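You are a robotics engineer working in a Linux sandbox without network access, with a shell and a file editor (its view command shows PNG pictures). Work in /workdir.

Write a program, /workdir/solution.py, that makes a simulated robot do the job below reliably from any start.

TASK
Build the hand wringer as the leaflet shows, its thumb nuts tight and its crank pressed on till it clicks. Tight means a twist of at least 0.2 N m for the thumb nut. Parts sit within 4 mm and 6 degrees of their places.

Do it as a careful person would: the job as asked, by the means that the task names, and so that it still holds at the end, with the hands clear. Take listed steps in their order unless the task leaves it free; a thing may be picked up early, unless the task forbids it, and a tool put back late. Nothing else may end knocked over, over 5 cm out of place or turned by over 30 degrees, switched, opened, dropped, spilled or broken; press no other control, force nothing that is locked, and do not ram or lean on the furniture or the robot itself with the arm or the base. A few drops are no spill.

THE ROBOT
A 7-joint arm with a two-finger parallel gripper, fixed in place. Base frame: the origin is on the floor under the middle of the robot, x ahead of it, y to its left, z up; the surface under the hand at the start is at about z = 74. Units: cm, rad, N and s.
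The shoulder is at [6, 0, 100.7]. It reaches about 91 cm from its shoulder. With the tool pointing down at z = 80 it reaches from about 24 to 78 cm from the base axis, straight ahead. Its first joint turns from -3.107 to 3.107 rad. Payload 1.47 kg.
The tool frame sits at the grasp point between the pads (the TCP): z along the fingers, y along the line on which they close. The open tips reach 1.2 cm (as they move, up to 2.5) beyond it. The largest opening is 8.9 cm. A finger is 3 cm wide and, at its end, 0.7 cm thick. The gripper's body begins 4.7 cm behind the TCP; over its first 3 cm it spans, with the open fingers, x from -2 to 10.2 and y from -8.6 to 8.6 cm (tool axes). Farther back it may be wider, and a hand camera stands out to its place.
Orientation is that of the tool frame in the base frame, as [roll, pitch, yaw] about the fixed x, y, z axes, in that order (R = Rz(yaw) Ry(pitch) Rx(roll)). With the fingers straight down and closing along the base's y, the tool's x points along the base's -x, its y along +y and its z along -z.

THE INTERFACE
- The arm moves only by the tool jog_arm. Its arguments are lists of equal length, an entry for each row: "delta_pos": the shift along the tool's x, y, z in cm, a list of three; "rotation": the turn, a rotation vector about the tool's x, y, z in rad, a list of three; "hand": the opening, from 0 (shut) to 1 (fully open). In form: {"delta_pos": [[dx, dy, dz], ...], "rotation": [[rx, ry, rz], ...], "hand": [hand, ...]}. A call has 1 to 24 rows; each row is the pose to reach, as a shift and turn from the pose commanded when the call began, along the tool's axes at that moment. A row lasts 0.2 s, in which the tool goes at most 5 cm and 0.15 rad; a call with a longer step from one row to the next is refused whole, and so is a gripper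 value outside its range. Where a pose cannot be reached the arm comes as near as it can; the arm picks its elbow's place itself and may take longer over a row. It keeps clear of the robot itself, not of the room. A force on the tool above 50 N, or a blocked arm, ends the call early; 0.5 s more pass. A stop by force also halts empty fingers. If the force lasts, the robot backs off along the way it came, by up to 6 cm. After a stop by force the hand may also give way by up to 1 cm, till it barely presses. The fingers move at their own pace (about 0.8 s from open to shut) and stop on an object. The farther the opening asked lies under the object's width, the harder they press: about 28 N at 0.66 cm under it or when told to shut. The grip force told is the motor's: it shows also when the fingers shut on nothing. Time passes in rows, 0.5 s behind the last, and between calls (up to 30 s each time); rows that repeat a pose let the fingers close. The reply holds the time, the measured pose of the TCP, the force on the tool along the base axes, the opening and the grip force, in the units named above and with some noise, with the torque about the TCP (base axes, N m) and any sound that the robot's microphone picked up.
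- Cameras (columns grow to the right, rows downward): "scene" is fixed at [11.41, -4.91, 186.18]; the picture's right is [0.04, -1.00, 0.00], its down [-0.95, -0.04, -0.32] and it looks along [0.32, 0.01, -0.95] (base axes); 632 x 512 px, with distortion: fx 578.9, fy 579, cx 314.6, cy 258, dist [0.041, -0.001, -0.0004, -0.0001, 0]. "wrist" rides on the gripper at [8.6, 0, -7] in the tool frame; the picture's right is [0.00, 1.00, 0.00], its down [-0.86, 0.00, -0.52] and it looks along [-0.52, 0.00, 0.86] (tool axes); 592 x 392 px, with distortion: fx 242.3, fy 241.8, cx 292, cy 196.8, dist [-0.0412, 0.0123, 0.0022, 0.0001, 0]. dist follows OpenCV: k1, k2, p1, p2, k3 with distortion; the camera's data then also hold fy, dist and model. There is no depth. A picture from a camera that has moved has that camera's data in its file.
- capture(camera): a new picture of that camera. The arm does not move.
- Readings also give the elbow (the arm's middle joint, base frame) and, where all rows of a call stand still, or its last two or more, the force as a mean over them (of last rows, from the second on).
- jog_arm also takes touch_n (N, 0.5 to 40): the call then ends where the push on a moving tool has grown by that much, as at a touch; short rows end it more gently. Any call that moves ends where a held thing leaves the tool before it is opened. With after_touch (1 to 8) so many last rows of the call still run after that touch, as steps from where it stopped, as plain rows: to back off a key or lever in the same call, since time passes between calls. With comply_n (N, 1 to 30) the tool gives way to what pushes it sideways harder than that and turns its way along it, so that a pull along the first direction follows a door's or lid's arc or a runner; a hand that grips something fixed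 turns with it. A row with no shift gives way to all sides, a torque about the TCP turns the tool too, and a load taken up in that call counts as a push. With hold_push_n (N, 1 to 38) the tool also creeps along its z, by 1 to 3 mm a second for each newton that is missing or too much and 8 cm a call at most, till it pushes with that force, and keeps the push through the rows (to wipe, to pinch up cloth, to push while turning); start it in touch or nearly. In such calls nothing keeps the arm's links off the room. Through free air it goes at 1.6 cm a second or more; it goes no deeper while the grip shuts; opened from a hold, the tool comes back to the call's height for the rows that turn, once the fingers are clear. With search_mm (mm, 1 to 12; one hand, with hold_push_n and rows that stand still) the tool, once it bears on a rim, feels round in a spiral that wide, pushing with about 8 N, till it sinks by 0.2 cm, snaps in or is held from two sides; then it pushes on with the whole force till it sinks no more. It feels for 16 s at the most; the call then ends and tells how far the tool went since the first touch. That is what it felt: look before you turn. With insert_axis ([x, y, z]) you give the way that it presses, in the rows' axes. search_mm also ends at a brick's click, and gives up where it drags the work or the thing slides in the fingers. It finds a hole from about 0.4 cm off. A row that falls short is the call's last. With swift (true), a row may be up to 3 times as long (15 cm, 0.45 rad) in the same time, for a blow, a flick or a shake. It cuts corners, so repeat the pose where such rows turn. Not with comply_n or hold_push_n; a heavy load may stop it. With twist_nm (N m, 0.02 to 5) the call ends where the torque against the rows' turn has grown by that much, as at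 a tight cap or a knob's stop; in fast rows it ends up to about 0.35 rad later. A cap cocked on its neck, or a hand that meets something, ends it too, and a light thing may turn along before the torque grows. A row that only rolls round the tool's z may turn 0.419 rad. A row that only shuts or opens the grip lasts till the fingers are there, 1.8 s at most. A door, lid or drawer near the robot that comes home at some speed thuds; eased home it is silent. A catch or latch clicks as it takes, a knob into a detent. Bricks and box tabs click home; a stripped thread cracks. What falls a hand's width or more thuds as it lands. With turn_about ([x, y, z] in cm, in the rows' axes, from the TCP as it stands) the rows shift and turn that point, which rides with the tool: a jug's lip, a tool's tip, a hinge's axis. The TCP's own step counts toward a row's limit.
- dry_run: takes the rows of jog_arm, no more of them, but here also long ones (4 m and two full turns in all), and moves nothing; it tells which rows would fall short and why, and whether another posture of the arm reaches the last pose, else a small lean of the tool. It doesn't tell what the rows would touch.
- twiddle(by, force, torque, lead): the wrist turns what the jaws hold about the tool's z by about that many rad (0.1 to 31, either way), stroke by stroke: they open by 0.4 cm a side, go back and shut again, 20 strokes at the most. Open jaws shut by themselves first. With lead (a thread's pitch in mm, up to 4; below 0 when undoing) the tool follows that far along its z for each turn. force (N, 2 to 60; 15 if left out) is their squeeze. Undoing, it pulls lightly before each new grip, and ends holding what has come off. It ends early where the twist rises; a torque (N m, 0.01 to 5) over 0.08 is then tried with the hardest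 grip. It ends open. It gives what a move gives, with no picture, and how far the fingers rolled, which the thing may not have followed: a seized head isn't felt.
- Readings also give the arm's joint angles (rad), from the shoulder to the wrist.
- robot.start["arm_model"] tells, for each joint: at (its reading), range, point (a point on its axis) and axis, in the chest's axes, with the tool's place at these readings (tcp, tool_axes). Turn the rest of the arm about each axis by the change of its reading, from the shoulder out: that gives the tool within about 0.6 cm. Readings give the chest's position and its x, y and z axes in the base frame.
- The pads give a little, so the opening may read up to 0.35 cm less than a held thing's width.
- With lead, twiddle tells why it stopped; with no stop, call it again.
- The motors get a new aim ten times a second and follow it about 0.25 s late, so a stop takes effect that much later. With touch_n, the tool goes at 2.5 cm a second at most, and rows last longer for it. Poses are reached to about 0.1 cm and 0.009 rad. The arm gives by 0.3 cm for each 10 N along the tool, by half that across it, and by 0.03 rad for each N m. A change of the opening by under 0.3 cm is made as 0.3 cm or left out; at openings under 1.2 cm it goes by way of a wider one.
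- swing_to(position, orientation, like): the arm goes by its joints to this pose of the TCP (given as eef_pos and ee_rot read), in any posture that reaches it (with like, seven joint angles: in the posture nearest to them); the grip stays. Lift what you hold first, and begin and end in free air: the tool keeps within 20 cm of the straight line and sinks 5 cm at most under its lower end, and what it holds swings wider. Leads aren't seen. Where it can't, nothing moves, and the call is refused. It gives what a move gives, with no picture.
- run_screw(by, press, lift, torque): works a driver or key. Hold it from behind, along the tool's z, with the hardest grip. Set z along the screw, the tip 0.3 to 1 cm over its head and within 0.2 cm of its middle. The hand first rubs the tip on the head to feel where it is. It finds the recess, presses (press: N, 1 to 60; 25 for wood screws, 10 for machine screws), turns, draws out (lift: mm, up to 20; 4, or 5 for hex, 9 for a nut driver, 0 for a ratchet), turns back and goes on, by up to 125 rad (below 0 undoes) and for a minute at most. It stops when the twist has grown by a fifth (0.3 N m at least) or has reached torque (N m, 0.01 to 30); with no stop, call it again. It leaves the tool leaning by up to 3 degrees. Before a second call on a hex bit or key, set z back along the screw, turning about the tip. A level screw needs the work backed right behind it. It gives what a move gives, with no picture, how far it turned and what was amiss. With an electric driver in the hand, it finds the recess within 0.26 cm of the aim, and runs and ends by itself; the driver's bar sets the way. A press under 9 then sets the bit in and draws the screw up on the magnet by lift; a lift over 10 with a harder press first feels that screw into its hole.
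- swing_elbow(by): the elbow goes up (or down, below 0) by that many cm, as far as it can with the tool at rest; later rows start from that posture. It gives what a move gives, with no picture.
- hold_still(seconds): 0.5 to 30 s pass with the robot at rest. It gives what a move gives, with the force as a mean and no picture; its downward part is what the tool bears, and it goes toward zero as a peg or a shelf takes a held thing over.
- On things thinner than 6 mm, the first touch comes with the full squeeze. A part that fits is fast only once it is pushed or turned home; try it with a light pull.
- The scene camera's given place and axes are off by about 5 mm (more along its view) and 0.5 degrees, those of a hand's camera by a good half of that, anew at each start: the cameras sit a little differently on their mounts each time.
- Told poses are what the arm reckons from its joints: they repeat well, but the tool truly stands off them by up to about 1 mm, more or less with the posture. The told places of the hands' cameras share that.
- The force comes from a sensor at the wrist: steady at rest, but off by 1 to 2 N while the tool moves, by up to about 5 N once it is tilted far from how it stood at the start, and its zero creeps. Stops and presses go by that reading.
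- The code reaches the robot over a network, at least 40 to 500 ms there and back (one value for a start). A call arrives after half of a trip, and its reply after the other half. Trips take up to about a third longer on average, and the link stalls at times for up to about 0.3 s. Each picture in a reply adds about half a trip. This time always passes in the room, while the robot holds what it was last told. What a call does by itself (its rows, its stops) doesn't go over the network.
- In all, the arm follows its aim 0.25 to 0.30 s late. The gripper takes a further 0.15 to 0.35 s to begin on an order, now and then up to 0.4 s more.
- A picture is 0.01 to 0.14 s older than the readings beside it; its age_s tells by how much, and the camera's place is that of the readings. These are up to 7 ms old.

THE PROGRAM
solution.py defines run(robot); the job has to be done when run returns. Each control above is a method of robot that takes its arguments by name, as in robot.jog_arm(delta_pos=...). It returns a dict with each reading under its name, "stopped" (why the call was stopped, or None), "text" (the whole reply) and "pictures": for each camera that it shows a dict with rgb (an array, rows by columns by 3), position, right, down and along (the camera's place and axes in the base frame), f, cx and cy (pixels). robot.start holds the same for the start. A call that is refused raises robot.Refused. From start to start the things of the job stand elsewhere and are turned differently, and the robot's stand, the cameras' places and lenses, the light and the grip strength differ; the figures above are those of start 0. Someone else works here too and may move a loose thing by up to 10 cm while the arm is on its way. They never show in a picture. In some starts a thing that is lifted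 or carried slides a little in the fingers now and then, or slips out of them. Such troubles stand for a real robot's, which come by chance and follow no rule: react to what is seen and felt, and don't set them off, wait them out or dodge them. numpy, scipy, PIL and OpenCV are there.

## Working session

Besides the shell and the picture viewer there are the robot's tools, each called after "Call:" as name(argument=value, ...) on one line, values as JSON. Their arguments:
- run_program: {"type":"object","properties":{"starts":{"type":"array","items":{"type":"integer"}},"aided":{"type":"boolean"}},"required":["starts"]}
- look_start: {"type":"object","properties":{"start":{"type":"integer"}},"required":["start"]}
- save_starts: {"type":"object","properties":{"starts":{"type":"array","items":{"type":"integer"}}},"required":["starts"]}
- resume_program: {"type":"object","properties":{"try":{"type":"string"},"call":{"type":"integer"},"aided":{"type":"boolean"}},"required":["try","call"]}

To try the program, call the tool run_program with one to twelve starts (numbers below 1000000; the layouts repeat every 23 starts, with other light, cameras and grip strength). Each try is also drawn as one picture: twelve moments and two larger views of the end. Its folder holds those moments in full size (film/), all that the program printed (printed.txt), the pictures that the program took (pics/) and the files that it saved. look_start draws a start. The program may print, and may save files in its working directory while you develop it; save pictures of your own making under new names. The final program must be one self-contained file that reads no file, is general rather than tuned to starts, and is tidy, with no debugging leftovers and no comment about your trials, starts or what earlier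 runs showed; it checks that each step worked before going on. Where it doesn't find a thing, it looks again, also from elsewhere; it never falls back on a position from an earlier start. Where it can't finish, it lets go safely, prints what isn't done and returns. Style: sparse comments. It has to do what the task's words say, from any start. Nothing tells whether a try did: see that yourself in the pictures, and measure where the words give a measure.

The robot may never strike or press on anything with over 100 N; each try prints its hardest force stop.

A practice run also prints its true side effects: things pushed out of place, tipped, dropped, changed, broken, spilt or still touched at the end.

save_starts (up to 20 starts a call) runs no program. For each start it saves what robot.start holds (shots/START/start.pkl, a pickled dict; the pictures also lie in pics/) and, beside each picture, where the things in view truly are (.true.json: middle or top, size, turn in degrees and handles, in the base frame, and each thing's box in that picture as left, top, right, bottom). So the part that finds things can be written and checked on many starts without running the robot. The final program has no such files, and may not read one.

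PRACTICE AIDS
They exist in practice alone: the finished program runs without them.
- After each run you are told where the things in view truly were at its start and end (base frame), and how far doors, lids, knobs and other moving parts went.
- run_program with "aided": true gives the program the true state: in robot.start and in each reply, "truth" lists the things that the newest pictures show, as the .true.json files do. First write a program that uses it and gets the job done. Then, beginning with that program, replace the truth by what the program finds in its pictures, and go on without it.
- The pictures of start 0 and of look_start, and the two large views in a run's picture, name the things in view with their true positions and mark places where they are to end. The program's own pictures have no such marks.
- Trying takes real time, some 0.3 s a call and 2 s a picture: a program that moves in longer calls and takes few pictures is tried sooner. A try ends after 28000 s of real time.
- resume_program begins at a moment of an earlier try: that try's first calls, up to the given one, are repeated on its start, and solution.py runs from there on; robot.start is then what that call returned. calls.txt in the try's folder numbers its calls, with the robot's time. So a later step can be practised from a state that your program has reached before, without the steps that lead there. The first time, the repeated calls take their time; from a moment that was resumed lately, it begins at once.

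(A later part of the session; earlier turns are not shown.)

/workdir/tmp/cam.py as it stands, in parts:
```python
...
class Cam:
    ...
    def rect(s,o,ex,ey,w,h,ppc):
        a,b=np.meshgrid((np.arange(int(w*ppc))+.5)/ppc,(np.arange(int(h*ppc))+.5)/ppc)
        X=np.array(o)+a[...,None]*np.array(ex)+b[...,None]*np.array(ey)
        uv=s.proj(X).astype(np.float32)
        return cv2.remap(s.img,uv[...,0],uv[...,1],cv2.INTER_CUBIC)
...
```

Call:
run_program(starts=[0])

```text
start 0: the program ran to its end; ended at 58 s after 47 calls; force stops 0; side effects: none; picture: runs/005_start0/film.png
truly, at the start (base frame, cm): wringer bed middle [47.5, -1.4, 82.5], turned 135.0 degrees; drip pan middle [46.8, 34.7, 75.7], turned 1.0 degrees; pedestal block middle [35.0, -28.8, 77.4], turned -2.0 degrees; wooden block middle [40.5, -28.8, 76.9], turned -2.0 degrees; pressure block middle [46.0, -28.8, 76.7], turned -2.0 degrees; pedestal block middle [35.0, -41.2, 77.4], turned 2.0 degrees; wooden block middle [40.5, -41.2, 76.9], turned 2.0 degrees; pressure block middle [46.0, -41.2, 76.7], turned 2.0 degrees; drive roller middle [47.3, 21.1, 76.9], turned -89.0 degrees; idle roller middle [47.0, 28.1, 76.9], turned -89.0 degrees; wringer bridge middle [46.6, 42.7, 76.2], turned 1.0 degrees; pressure spring middle [30.7, -19.9, 75.2], turned 59.0 degrees; pressure spring middle [52.8, -38.4, 76.1], turned -160.0 degrees; pressure spring middle [51.2, -34.6, 76.1], turned 170.0 degrees; pressure spring middle [52.1, -51.3, 75.2], turned -67.0 degrees; thumb nut middle [49.6, -19.6, 74.8], turned -103.0 degrees
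truly, at the end (base frame, cm): wringer bed middle [47.5, -1.4, 82.5], turned 135.0 degrees; drip pan middle [46.8, 34.7, 75.7], turned 1.0 degrees; pedestal block middle [35.0, -28.8, 77.4], turned -2.0 degrees; wooden block middle [40.5, -28.8, 76.9], turned -2.0 degrees; pressure block middle [46.0, -28.8, 76.7], turned -2.0 degrees; pedestal block middle [35.0, -41.2, 77.4], turned 2.0 degrees; wooden block middle [40.5, -41.2, 76.9], turned 2.0 degrees; pressure block middle [46.0, -41.2, 76.7], turned 2.0 degrees; drive roller middle [47.3, 21.1, 76.9], turned -89.0 degrees; idle roller middle [47.0, 28.1, 76.9], turned -89.0 degrees; wringer bridge middle [46.6, 42.7, 76.2], turned 1.0 degrees; pressure spring middle [30.7, -19.9, 75.2], turned 59.0 degrees; pressure spring middle [52.8, -38.4, 76.1], turned -160.0 degrees; pressure spring middle [51.2, -34.6, 76.1], turned 170.0 degrees; pressure spring middle [52.1, -51.3, 75.2], turned -67.0 degrees; thumb nut middle [49.6, -19.6, 74.8], turned -103.0 degrees
05, 1.597, 1.354, 1.264, 1.171, 2.808] None
jog [ 75.9    2.   101.48] [75.88, 2.16, 101.42] [-2.213, -1.052, 1.604, 1.447, 1.312, 1.173, 2.571] None
jog [ 75.9   -8.   101.48] [75.9, -8.09, 101.52] [-2.41, -1.011, 1.653, 1.415, 1.332, 1.201, 2.419] None
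jog [ 75.9  -17.   101.48] [75.91, -16.93, 101.51] [-2.628, -1.005, 1.712, 1.319, 1.356, 1.232, 2.313] None
jog [ 71.9  -17.    94.48] [71.86, -17.12, 94.4] [-2.478, -1.031, 1.71, 1.62, 1.449, 1.124, 2.14] None
jog [71.9  -8.   94.48] [71.84, -8.07, 94.56] [-2.253, -1.03, 1.667, 1.71, 1.426, 1.072, 2.265] None
jog [71.9   2.   94.48] [71.96, 2.08, 94.53] [-2.056, -1.063, 1.646, 1.73, 1.395, 1.028, 2.443] None
jog [71.9  14.   94.48] [71.82, 14.02, 94.37] [-1.89, -1.143, 1.627, 1.669, 1.361, 1.016, 2.681] None
jog [67.9  16.   86.98] [67.86, 16.01, 87.0] [-1.754, -1.19, 1.714, 1.852, 1.477, 0.887, 2.637] None
jog [ 55  16 104] [55.07, 15.9, 104.04] [-1.693, -0.885, 1.389, 1.618, 0.874, 1.677, 2.868] None
jog [ 55 -32 104] [55.23, -31.99, 104.05] [-2.927, -0.789, 1.78, 1.258, 0.764, 1.651, 2.149] None
jog [ 60.15 -35.    82.77] [58.18, -33.74, 91.13] [-3.06, -1.269, 1.58, 1.065, 1.141, 1.803, 2.108] None
jog [ 50.15 -35.    83.77] [50.18, -35.03, 83.81] [-2.922, -1.379, 1.588, 1.412, 1.096, 1.691, 1.929] None
jog [ 40.15 -35.    84.77] [40.14, -34.92, 84.79] [-2.768, -1.374, 1.513, 1.81, 1.07, 1.616, 1.696] None
jog [ 56.6 -35.   84. ] [56.65, -35.01, 83.97] [-2.915, -1.318, 1.632, 1.449, 1.312, 1.55, 1.93] None
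jog [ 63.12 -39.98  83.  ] [59.94, -37.54, 83.51] [-3.063, -1.414, 1.574, 1.206, 1.422, 1.621, 1.395] None
jog [ 50 -32 104] [49.88, -31.95, 103.98] [-2.827, -1.155, 1.237, 1.464, 1.168, 1.92, 1.848] None
jog [ 50  32 104] [49.93, 31.98, 103.94] [-1.731, -1.442, 0.932, 1.442, 1.504, 2.218, 3.044] None
jog [60.15 24.   84.77] [60.16, 24.07, 84.79] [-2.152, -1.559, 1.286, 1.133, 1.646, 2.133, 2.997] None
jog [60.15 40.   84.77] [60.16, 26.56, 84.74] [-2.149, -1.501, 1.37, 1.054, 1.585, 2.079, 3.065] None
jog [42.15 40.   84.77] [54.44, 30.83, 84.73] [-1.904, -1.503, 1.382, 1.295, 1.531, 2.065, 3.06] None
jog [42.15 24.   84.77] [42.12, 23.97, 84.68] [-1.491, -1.6, 1.307, 1.967, 1.393, 2.101, 2.78] None
jog [50.15 32.   94.77] [49.77, 31.56, 94.19] [-1.855, -1.499, 1.117, 1.344, 1.574, 2.334, 3.058] None
jog [ 50  32 104] [50.04, 32.01, 104.05] [-1.744, -1.449, 0.92, 1.436, 1.525, 2.232, 3.049] None
jog [ 46.15   0.   102.77] [46.19, 0.02, 102.83] [-2.119, -1.403, 0.995, 1.712, 0.998, 2.288, 2.15] None
```

```bash
cd /workdir/tmp && ls ../runs/005_start0/pics/*.png | xargs -n1 basename | tr '\n' ' ' && python3 - <<'E'
from cam import *
import glob
fs=sorted(glob.glob('../runs/005_start0/pics/*_wrist.png'))[1:]
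cs=[Cam(f) for f in fs]
o=np.array([82.0,18.9,100.6]); ex=np.array([0,-1,0.]); ey=np.array([-.5,0,-.866])
def pan(c,x,y,w=11,h=10): return c.rect(o+ex*x+ey*y,ex,ey,w,h,45)
rows=[]
r1=[pan(cs[i],x,2) for i,x in ((0,-.5),(1,7.5),(1,15.5),(2,23.5),(3,31.5))]
r2=[pan(cs[i],x,10.5) for i,x in ((7,-.5),(6,7.5),(6,15.5),(5,23.5),(4,31.5))]
cv2.imwrite('l1.png',np.vstack([np.hstack(r1[:3]),np.hstack(r1[3:]+[r2[0]])]))
cv2.imwrite('l2.png',np.vstack([np.hstack(r2[1:4]),np.hstack([r2[4],pan(cs[8],-.5,20),pan(cs[6],12,20)])]))
cv2.imwrite('l3.png',np.hstack([pan(cs[6],9,20,16),pan(cs[5],25,20,17)]))
E
```

```text
000_scene.png 000_wrist.png 003_wrist.png 006_wrist.png 008_wrist.png 010_wrist.png 013_wrist.png 015_wrist.png 017_wrist.png 020_wrist.png 022_wrist.png 027_wrist.png 029_wrist.png 032_wrist.png 034_wrist.png 036_wrist.png 042_wrist.png 044_wrist.png 047_wrist.png 049_wrist.png 051_wrist.png 055_wrist.png 056_scene.png 
```

View /workdir/tmp/l1.png

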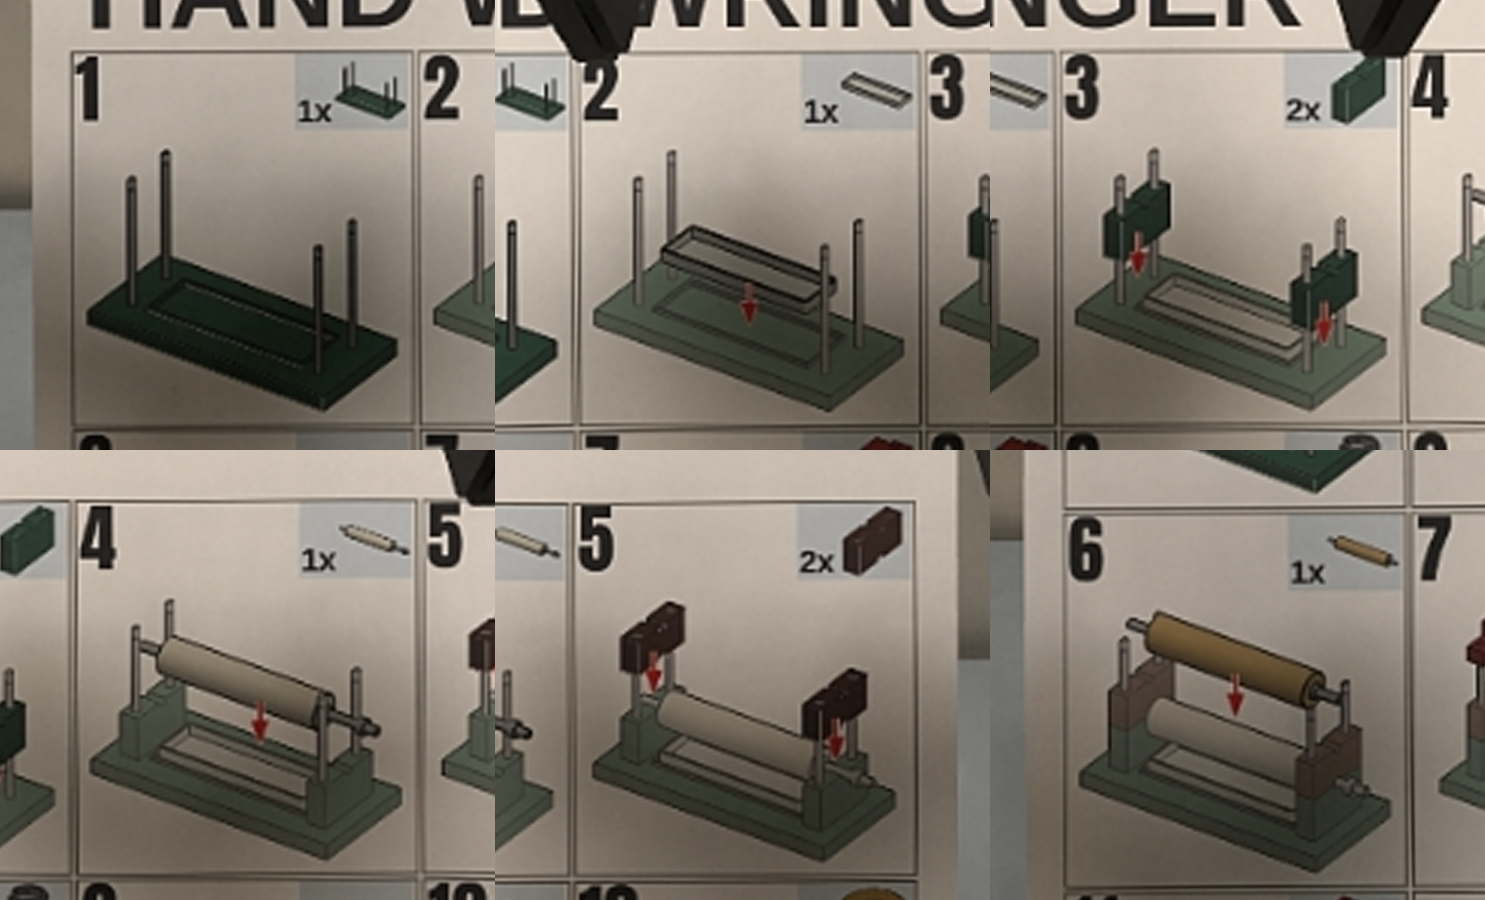

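View /workdir/tmp/l2.png

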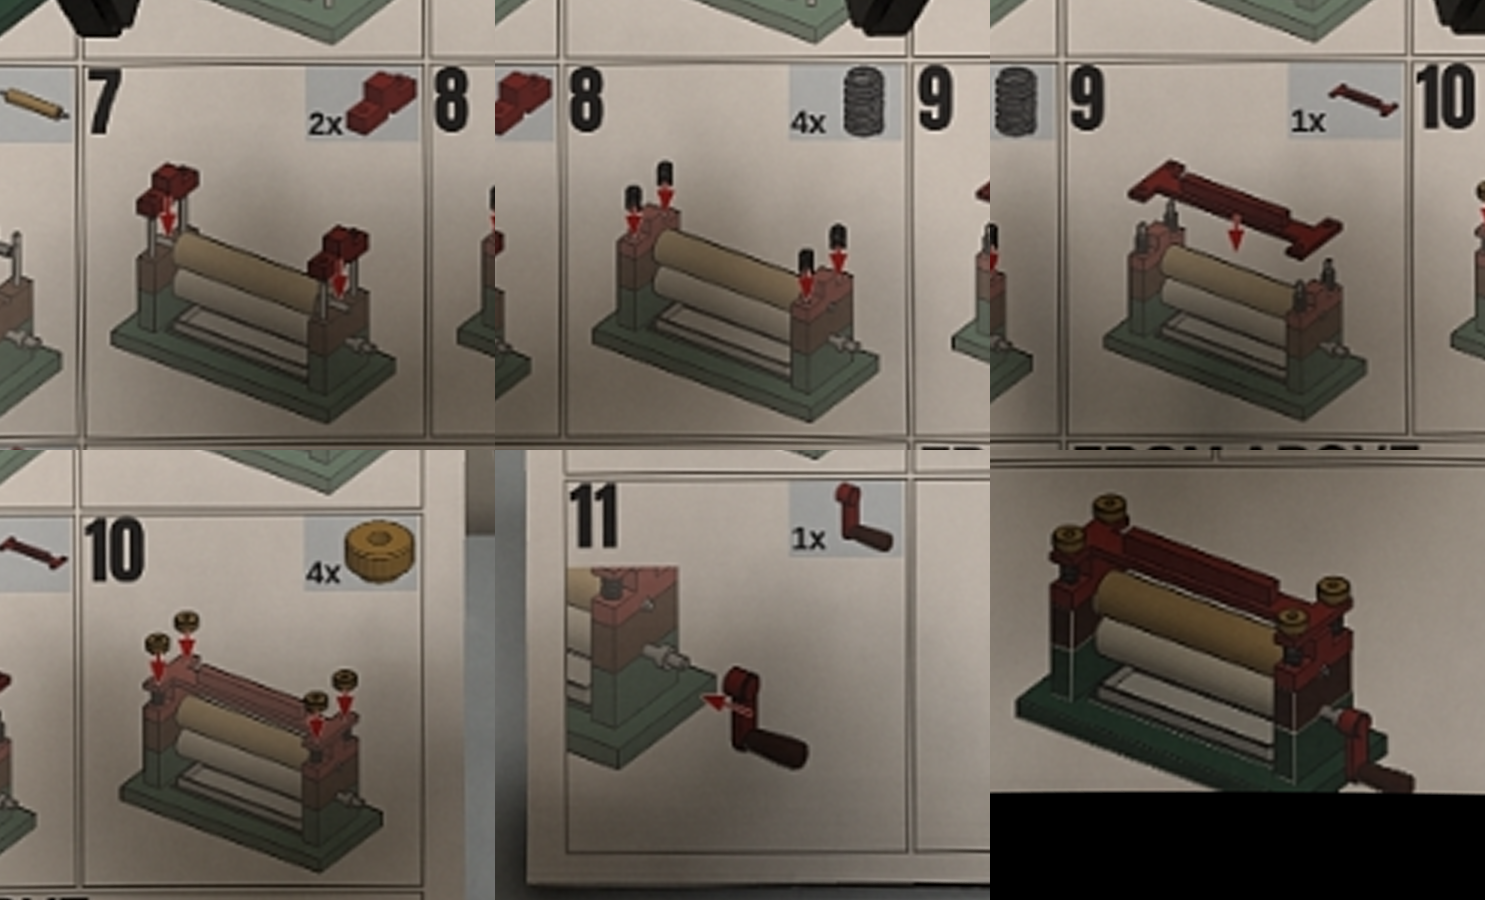

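View /workdir/tmp/l3.png

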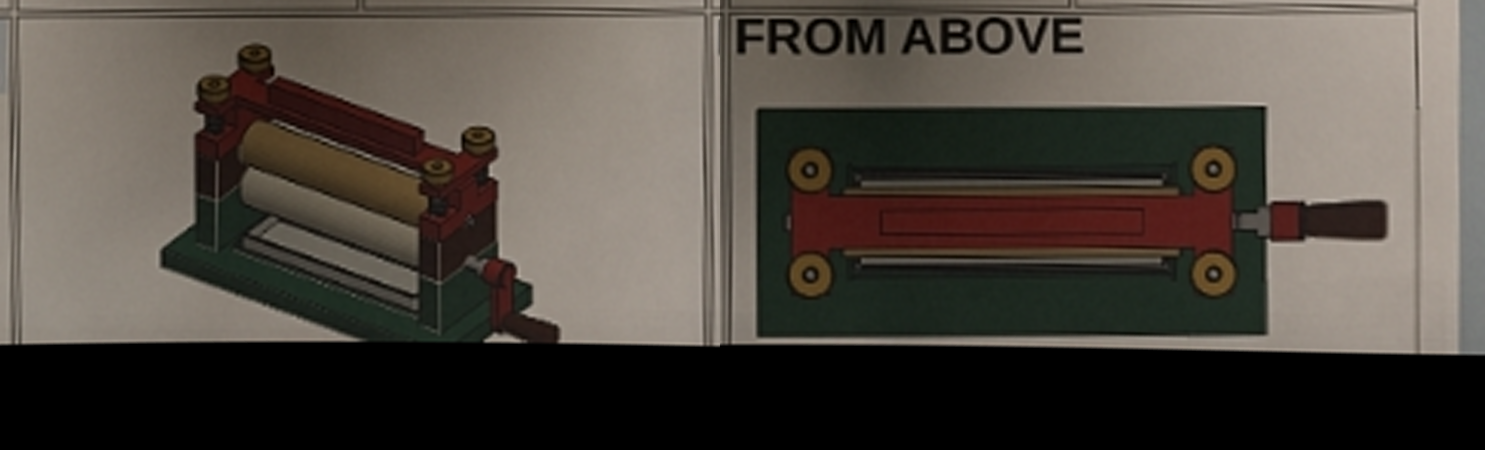

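```bash
cd /workdir/tmp && python3 - <<'E'
import cv2,numpy as np
L=lambda n: cv2.resize(cv2.imread(f'../runs/005_start0/pics/{n:03d}_wrist.png'),None,fx=1.6,fy=1.6,interpolation=cv2.INTER_CUBIC)
cv2.imwrite('a.png',np.vstack([np.hstack([L(29),L(32)]),np.hstack([L(34),L(36)])]))
cv2.imwrite('b.png',np.vstack([np.hstack([L(42),L(49)]),np.hstack([L(51),L(55)])]))
E
```

```text
(no output)
```

View /workdir/tmp/a.png

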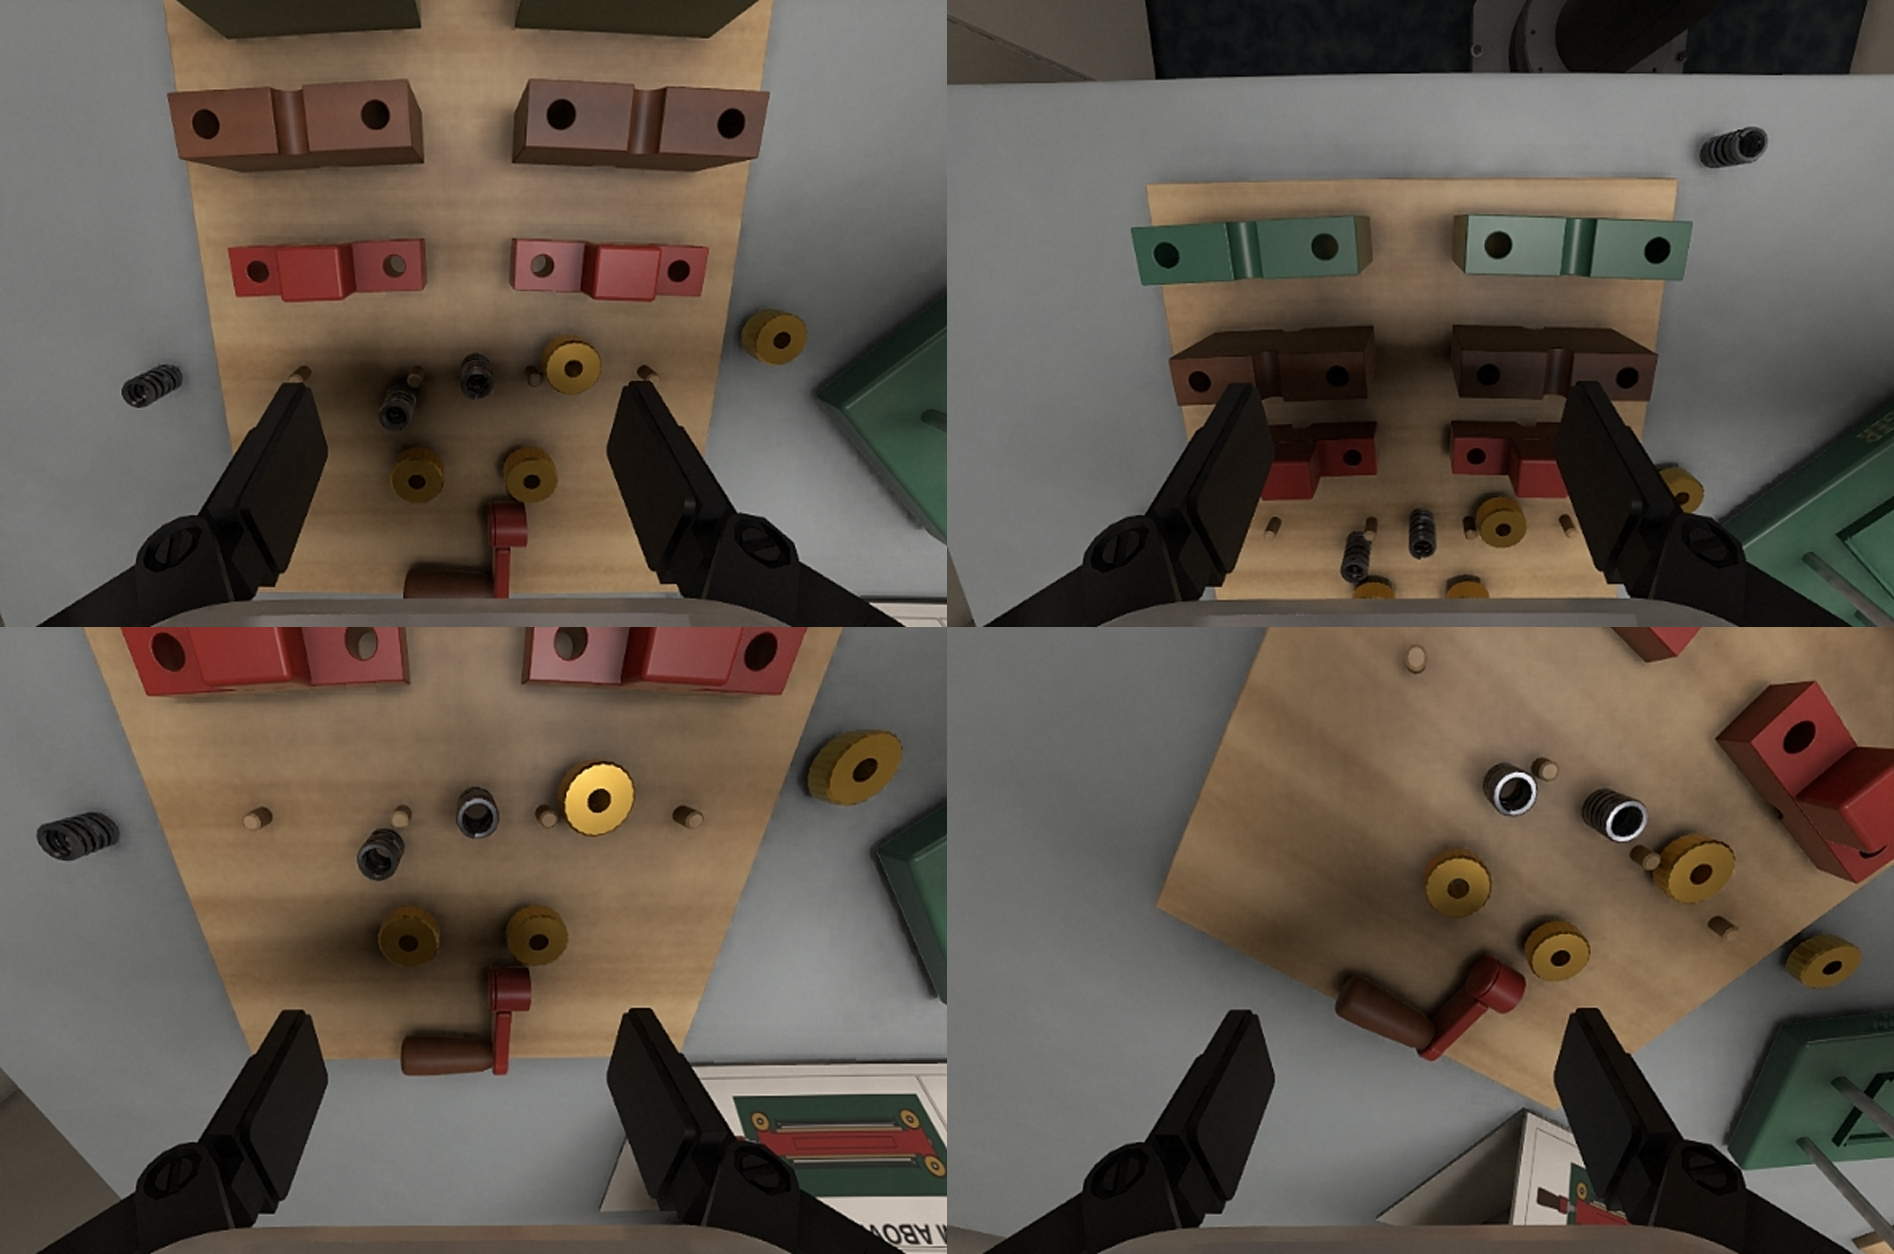

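View /workdir/tmp/b.png

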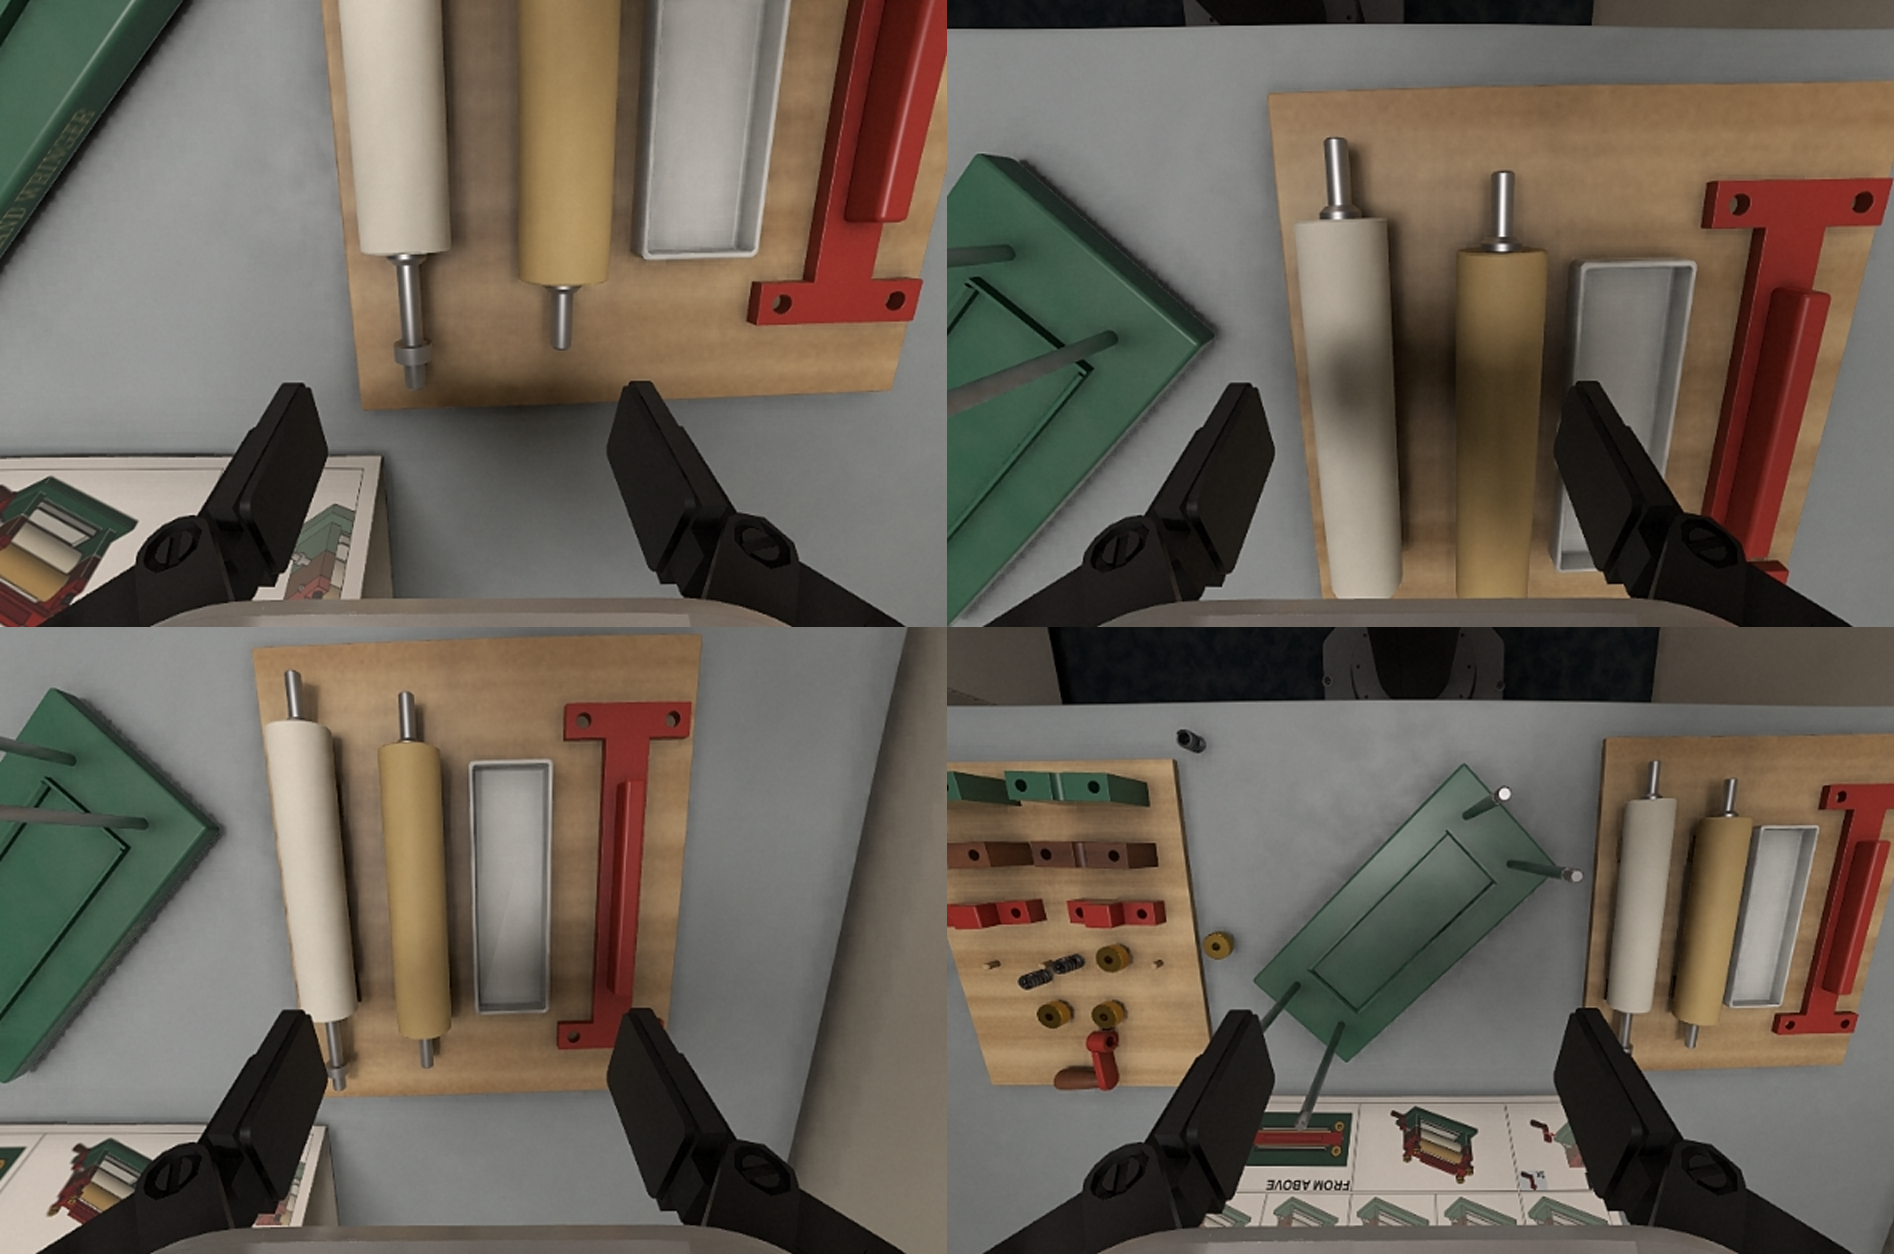

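```bash
mkdir -p /workdir/src /workdir/exp && cd /workdir && cat > src/a_base.py <<'E'
import math

import cv2
import numpy as np
from scipy import ndimage
from scipy.optimize import least_squares
from scipy.spatial.transform import Rotation

UP = np.array([0.0, 0.0, 1.0])


class Trouble(Exception):
    """A step did not work."""


def unit(v):
    v = np.asarray(v, float)
    return v / (np.linalg.norm(v, axis=-1, keepdims=True) + 1e-12)


def wrap(a, period=2 * math.pi):
    return (a + period / 2) % period - period / 2


def turn(w):
    return cv2.Rodrigues(np.asarray(w, float))[0]


def rotvec(R):
    return Rotation.from_matrix(R).as_rotvec()


def rx(a):
    return turn([a, 0, 0])


def ry(a):
    return turn([0, a, 0])


def rz(a):
    return turn([0, 0, a])


def pose(p=(0, 0, 0), R=None):
    T = np.eye(4)
    T[:3, 3] = p
    if R is not None:
        T[:3, :3] = R
    return T


def inv(T):
    return pose(-T[:3, :3].T @ T[:3, 3], T[:3, :3].T)


def apply(T, X):
    return np.asarray(X, float) @ T[:3, :3].T + T[:3, 3]


def moved(T, d):
    return pose(T[:3, 3] + d, T[:3, :3])


def heading(v):
    return math.atan2(v[1], v[0])


def flat(a):
    return np.array([math.cos(a), math.sin(a), 0.0])


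def downward(yaw, lean=0.0):
    """Tool axes with the camera facing `yaw` and the fingers leaning that way by `lean`."""
    return rz(yaw) @ ry(-lean) @ np.diag([-1.0, 1.0, -1.0])
E
cat > src/b_kin.py <<'E'


class Kinematics:
    def __init__(self, start):
        m = start["arm_model"]
        chest = pose(start["chest position"], np.array(start["chest axes"]).T)
        self.at = np.array(m["at"])
        self.lo, self.hi = np.array(m["range"]).T
        self.point = apply(chest, m["point"])
        self.axis = unit(np.array(m["axis"]) @ chest[:3, :3].T)
        u, _, vt = np.linalg.svd(np.array(m["tool_axes"]).T)
        self.tool = chest @ pose(m["tcp"], u @ vt)
        self.shoulder = self.point[1]

    def forward(self, q):
        R, t = np.eye(3), np.zeros(3)
        points, axes = np.zeros((7, 3)), np.zeros((7, 3))
        for i in range(7):
            points[i], axes[i] = R @ self.point[i] + t, R @ self.axis[i]
            R = R @ turn(self.axis[i] * (q[i] - self.at[i]))
            t = points[i] - R @ self.point[i]
        return pose(t, R) @ self.tool, points, axes

    def descend(self, T, q, rest, margin):
        lo, hi = self.lo + margin, self.hi - margin
        lo[3], hi[3] = self.lo[3] + 0.35, min(self.hi[3], 2.75)
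        pull = np.array([0.0, 0.0, 1.0, 0.0, 0.3, 0.0, 0.0])
        q = np.clip(q, lo, hi)
        for i in range(60):
            F, points, axes = self.forward(q)
            e = np.r_[(T[:3, 3] - F[:3, 3]) / 30, cv2.Rodrigues(T[:3, :3] @ F[:3, :3].T)[0].ravel()]
            if i > 12 and e @ e < 1e-7:
                return q
            J = np.vstack([np.cross(axes, F[:3, 3] - points).T / 30, axes.T])
            want = 0.5 * pull * (rest - q) * (i < 12)
            free = np.ones(7)
            for _ in range(3):
                A = J * free
                dq = want * free + A.T @ np.linalg.solve(A @ A.T + 1e-3 * np.eye(6), e - A @ want)
                stuck = ((q <= lo) & (dq < 0)) | ((q >= hi) & (dq > 0))
                if not stuck.any():
                    break
                free[stuck] = 0
            q = np.clip(q + dq * min(1.0, 0.4 / (np.abs(dq).max() + 1e-9)), lo, hi)
        return None

    def solve(self, T, near=None, margin=0.3):
        """Elbow-up joint angles for a tool pose, well inside the limits; None if there are none."""
        out = heading(T[:3, 3] - self.shoulder)
        roll = wrap(out - heading(T[:3, 0]))
        seeds = [(0.0, roll)]
        if abs(roll) > 2.2:
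            seeds += [(s * 0.7, s * 2.5) for s in (-1, 1)] + [(-s * 0.7, s * 2.5) for s in (-1, 1)]
        best, best_cost = None, np.inf
        for swivel, q7 in seeds:
            rest = np.array([out, 0.2, swivel, 1.4, 0.0, 1.2, q7])
            q = self.descend(T, rest.copy(), rest, margin)
            if q is not None:
                cost = abs(q[2]) + abs(q[4]) + (0 if near is None else 0.3 * np.abs(q - near).max())
                if cost < best_cost:
                    best, best_cost = q, cost
        return best
E
cat > tmp/k.py <<'E'
import pickle,time
exec(open('src/a_base.py').read()+open('src/b_kin.py').read())
np.set_printoptions(precision=2,suppress=True,linewidth=150)
st=pickle.load(open('shots/0/start.pkl','rb'))
K=Kinematics(st)
print(K.forward(np.zeros(7)))
print(K.forward(np.array([0,0.2,0,1.4,0,1.2,0]))[0])
for q4 in np.arange(0,3.1,.25):
    _,p,_=K.forward(np.array([0,0,0,q4,0,0,0])); print(q4,np.linalg.norm(p[4]-p[1]),end='; ')
E
python3 tmp/k.py
```

```text
(array([[ -1.  ,  -0.  ,   0.  ,  -4.12],
       [  0.  ,  -1.  ,  -0.  ,   0.01],
       [  0.  ,  -0.  ,   1.  , 188.94],
       [  0.  ,   0.  ,   0.  ,   1.  ]]), array([[  5.98,   0.01, 100.7 ],
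       [  5.98,   0.01, 100.7 ],
       [  5.98,   0.01, 130.  ],
       [ 11.23,   0.01, 130.  ],
       [  3.48,   0.  , 164.25],
       [  3.48,   0.  , 164.25],
       [ -4.12,   0.01, 173.96]]), array([[ 0.,  0.,  1.],
       [ 0.,  1.,  0.],
       [-0., -0.,  1.],
       [ 0.,  1.,  0.],
       [ 0., -0.,  1.],
       [ 0.,  1.,  0.],
       [ 0., -0.,  1.]]))
[[  0.94  -0.     0.33  66.84]
 [ -0.    -1.    -0.    -0.02]
 [  0.33   0.    -0.94 114.41]
 [  0.     0.     0.     1.  ]]
0.0 63.59831993844468; 0.25 64.70060069229177; 0.5 64.80020108101648; 0.75 63.895534537896566; 1.0 62.0010193553978; 1.25 59.14690897042822; 1.5 55.37895746022742; 1.75 50.75798442060923; 2.0 45.35948826028953; 2.25 39.27367518796066; 2.5 32.60693456073072; 2.75 25.488231590048816; 3.0 18.095528832031167; 
```

```bash
cd /workdir && sed -i 's/lo\[3\], hi\[3\] = self.lo\[3\] + 0.35, min(self.hi\[3\], 2.75)/lo[3], hi[3] = 0.68, 2.75/; s/rest = np.array(\[out, 0.2, swivel, 1.4, 0.0, 1.2, q7\])/rest = np.array([out, 0.3, swivel, 1.6, 0.0, 1.2, q7])/' src/b_kin.py && cat > exp/e0.py <<'E'

import time, pickle
np.set_printoptions(precision=3, suppress=True, linewidth=150)
def T_of(r): return pose(r['eef_pos'], Rotation.from_euler('xyz', r['ee_rot']).as_matrix())
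class A:
    def __init__(s, robot):
        s.r = robot; s.last = robot.start; s.hand = 1.0; s.K = Kinematics(robot.start); s.cmd = T_of(s.last)
    def err(s, tag):
        M = T_of(s.last)
        print(tag, 't', s.last['time'], 'err', M[:3,3]-s.cmd[:3,3], rotvec(M[:3,:3]@s.cmd[:3,:3].T), s.last['stopped'] or '', s.last['ft_force'], s.last['grip_width'])
    def go(s, T, hand=None, hold=0, v=3, **kw):
        if hand is not None: s.hand = hand
        D = inv(s.cmd) @ T; d = D[:3,3]; w = rotvec(D[:3,:3])
        n = int(max(np.linalg.norm(d) / v, np.linalg.norm(w) / 0.12)) + 1
        f = [(i+1)/n for i in range(n)] + [1]*hold
        s.last = s.r.jog_arm(delta_pos=[list(d*x) for x in f], rotation=[list(w*x) for x in f], hand=[s.hand]*len(f), **kw)
        s.cmd = T
        s.err('go')
    def swing(s, T):
        q = s.K.solve(T, np.array(s.last['joint angles']))
        if q is None: print('no ik'); return False
        t = time.time()
        s.last = s.r.swing_to(position=list(T[:3,3]), orientation=list(Rotation.from_matrix(T[:3,:3]).as_euler('xyz')), like=list(q))
        s.cmd = T
        print(q, s.last['joint angles'], round(time.time()-t,1))
        s.err('swing'); return True
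    def look(s, target, R, dist, via=101):
        c = np.array(target) - dist * (R @ [-0.52, 0, 0.855])
        T = pose(c - R @ [8.6, 0, -7], R)
        if s.cmd[2,3] < via: s.go(moved(s.cmd, [0,0,via-s.cmd[2,3]]))
        H = T.copy(); H[2,3] = max(via, T[2,3])
        if not s.swing(H): return
        s.go(T, hold=1)
        r = s.r.capture(camera='wrist')
        p = r['pictures']['wrist']
        print('  cam in tool', apply(inv(T_of(s.last)), p['position']), T_of(s.last)[:3,:3].T @ p['along'], p['position'], p['along'])

def run(robot):
    a = A(robot)
    a.swing(pose([45, -10, 103], downward(math.pi/2)))
    for i in range(3): a.go(a.cmd)
    for d in (0.03, 0.03, 0.03, -0.05, -0.05, 0.1, -0.2): a.go(moved(a.cmd, [d, d, d]))
    a.go(moved(a.cmd, [10, 0, 0]))
    a.go(a.cmd)
    a.go(moved(a.cmd, [-10, 0, 0]), hold=2)
    a.go(a.cmd)
    # crank
    a.look([61.5, -33.5, 76], downward(-math.pi/2, 0.3), 14.5)
    a.look([61.5, -33.5, 76], downward(math.pi/2, 0.0), 14)
    a.look([61, -34, 76], downward(math.pi, -0.4), 14)
    # stub
    a.look([61, 21.3, 76.9], downward(math.pi, -0.3), 13)
    a.look([61, 21.3, 76.9], downward(math.pi*0.75, 0.2), 14)
    a.look([61, 21.3, 76.9], downward(math.pi*0.5, 0.2), 14)
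    a.look([35, 24, 76.9], downward(math.pi*0.5, 0.0), 15)
    # rods
    a.look([39.4, 6.7, 91], downward(math.pi*0.75, 0.0), 13)
    a.look([39.4, 6.7, 91], downward(-math.pi*0.25, 0.0), 13)
    a.look([39.4, 6.7, 91], downward(-math.pi*0.25, 0.5), 15)
    a.look([47.5, -1.4, 76], downward(math.pi*0.75, -0.4), 28)
    a.look([47.5, -1.4, 76], downward(math.pi*0.25, 0), 28)
    # nut
    a.look([49.6, -19.6, 75], downward(math.pi*0.1, 0.45), 16)
    a.look([30.7, -19.9, 75], downward(-math.pi*0.5, 0.3), 14)
    a.look([46, -41, 76], downward(-math.pi*0.9, 0.4), 17)
    a.go(moved(a.cmd, [0,0,15]))
E
cat src/a_base.py src/b_kin.py exp/e0.py > solution.py
```

```text
(no output)
```

Call:
run_program(starts=[0], aided=true)

```text
start 0: the program ran to its end; ended at 120 s after 75 calls; force stops 0; side effects: none; picture: runs/006_start0/film.png
truly, at the start (base frame, cm): wringer bed middle [47.5, -1.4, 82.5], turned 135.0 degrees; drip pan middle [46.8, 34.7, 75.7], turned 1.0 degrees; pedestal block middle [35.0, -28.8, 77.4], turned -2.0 degrees; wooden block middle [40.5, -28.8, 76.9], turned -2.0 degrees; pressure block middle [46.0, -28.8, 76.7], turned -2.0 degrees; pedestal block middle [35.0, -41.2, 77.4], turned 2.0 degrees; wooden block middle [40.5, -41.2, 76.9], turned 2.0 degrees; pressure block middle [46.0, -41.2, 76.7], turned 2.0 degrees; drive roller middle [47.3, 21.1, 76.9], turned -89.0 degrees; idle roller middle [47.0, 28.1, 76.9], turned -89.0 degrees; wringer bridge middle [46.6, 42.7, 76.2], turned 1.0 degrees; pressure spring middle [30.7, -19.9, 75.2], turned 59.0 degrees; pressure spring middle [52.8, -38.4, 76.1], turned -160.0 degrees; pressure spring middle [51.2, -34.6, 76.1], turned 170.0 degrees; pressure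 spring middle [52.1, -51.3, 75.2], turned -67.0 degrees; thumb nut middle [49.6, -19.6, 74.8], turned -103.0 degrees
truly, at the end (base frame, cm): wringer bed middle [47.5, -1.4, 82.5], turned 135.0 degrees; drip pan middle [46.8, 34.7, 75.7], turned 1.0 degrees; pedestal block middle [35.0, -28.8, 77.4], turned -2.0 degrees; wooden block middle [40.5, -28.8, 76.9], turned -2.0 degrees; pressure block middle [46.0, -28.8, 76.7], turned -2.0 degrees; pedestal block middle [35.0, -41.2, 77.4], turned 2.0 degrees; wooden block middle [40.5, -41.2, 76.9], turned 2.0 degrees; pressure block middle [46.0, -41.2, 76.7], turned 2.0 degrees; drive roller middle [47.3, 21.1, 76.9], turned -89.0 degrees; idle roller middle [47.0, 28.1, 76.9], turned -89.0 degrees; wringer bridge middle [46.6, 42.7, 76.2], turned 1.0 degrees; pressure spring middle [30.7, -19.9, 75.2], turned 59.0 degrees; pressure spring middle [52.8, -38.4, 76.1], turned -160.0 degrees; pressure spring middle [51.2, -34.6, 76.1], turned 170.0 degrees; pressure spring middle [52.1, -51.3, 75.2], turned -67.0 degrees; thumb nut middle [49.6, -19.6, 74.8], turned -103.0 degrees
ol [ 8.524 -0.024 -6.893] [-0.517  0.     0.856] [30.29 15.82 98.44] [ 0.609 -0.615 -0.5  ]
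go t 84.0 err [-0.072  0.022  0.06 ] [-0.003 -0.001 -0.002]  [-0.2, -0.2, 0.0] 8.88
[ 0.062 -0.423  0.06   2.422 -0.363  0.92   1.094] [0.044, -0.426, 0.077, 2.426, -0.358, 0.915, 1.089] 2.3
swing t 88.0 err [ 0.033 -0.033 -0.03 ] [-0.003 -0.002  0.001]  [-0.4, -0.1, 0.1] 8.88
go t 89.4 err [ 0.003  0.047 -0.064] [-0.004 -0.     0.002]  [-0.3, -0.3, 0.0] 8.88
  cam in tool [ 8.727  0.064 -6.911] [-0.517 -0.002  0.856] [ 50.46  -4.35 103.64] [-0.099  0.098 -0.99 ]
go t 90.9 err [-0.107  0.027  0.04 ] [-0.003 -0.002  0.003]  [-0.2, -0.2, 0.2] 8.88
[-0.149 -0.336  0.     2.255  0.     1.222  2.207] [-0.183, -0.337, 0.031, 2.255, 0.01, 1.223, 2.197] 1.2
swing t 93.1 err [0.014 0.044 0.02 ] [-0. -0.  0.]  [-0.3, -0.3, 0.0] 8.88
go t 94.5 err [-0.006  0.024 -0.02 ] [-0.001  0.002  0.003]  [-0.4, -0.3, 0.1] 8.88
  cam in tool [ 8.634 -0.117 -6.953] [-0.519 -0.001  0.855] [ 37.29 -11.79  99.89] [ 0.365  0.366 -0.856]
go t 96.1 err [ 0.004  0.044 -0.01 ] [0.    0.    0.003]  [-0.2, -0.1, 0.1] 8.88
[-0.55  -0.257 -0.045  2.293  0.45   0.869  1.979] [-0.538, -0.258, -0.052, 2.297, 0.447, 0.866, 1.984] 1.2
swing t 98.3 err [ 0.064  0.12  -0.02 ] [0.001 0.    0.001]  [-0.2, -0.3, 0.3] 8.88
go t 101.3 err [-0.006 -0.01  -0.027] [-0.001 -0.    -0.   ]  [-0.2, -0.3, 0.4] 8.88
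  cam in tool [ 8.625 -0.101 -6.92 ] [-0.519 -0.001  0.855] [ 36.85 -23.85  83.59] [ 0.798  0.258 -0.544]
go t 103.6 err [-0.006 -0.02   0.   ] [-0.002  0.001 -0.   ]  [0.1, -0.3, 0.2] 8.88
[-0.575 -0.702  0.062  2.575 -0.242  1.126 -2.007] [-0.586, -0.703, 0.068, 2.573, -0.234, 1.127, -2.014] 3.3
swing t 109.0 err [-0.02  -0.038  0.07 ] [ 0.003 -0.002 -0.003]  [-0.1, -0.3, 0.1] 8.88
go t 111.3 err [0.02  0.012 0.002] [-0.002  0.003  0.001]  [-0.3, -0.4, 0.2] 8.88
  cam in tool [ 8.557  0.048 -6.96 ] [-0.517  0.002  0.856] [30.77 -9.44 84.24] [ 0.001 -0.748 -0.664]
go t 113.6 err [-0.04  -0.018  0.06 ] [-0.002  0.001  0.002]  [-0.1, -0.3, 0.2] 8.88
[-0.585  0.643 -0.047  1.023 -0.295  1.713 -0.948] [-0.579, 0.646, -0.056, 1.021, -0.291, 1.712, -0.951] 1.6
swing t 116.2 err [ 0.039 -0.045  0.02 ] [-0.002  0.     0.002]  [-0.4, 0.1, -0.1] 8.88
go t 118.5 err [-0.071 -0.045 -0.007] [-0.002  0.     0.   ]  [-0.1, -0.3, 0.0] 8.88
  cam in tool [ 8.683  0.108 -6.994] [-0.516 -0.001  0.857] [ 59.16 -36.85  85.89] [-0.77  -0.251 -0.587]
go t 120.4 err [-0.011  0.045 -0.047] [0.    0.001 0.002]  [-0.3, 0.0, -0.9] 8.88
```

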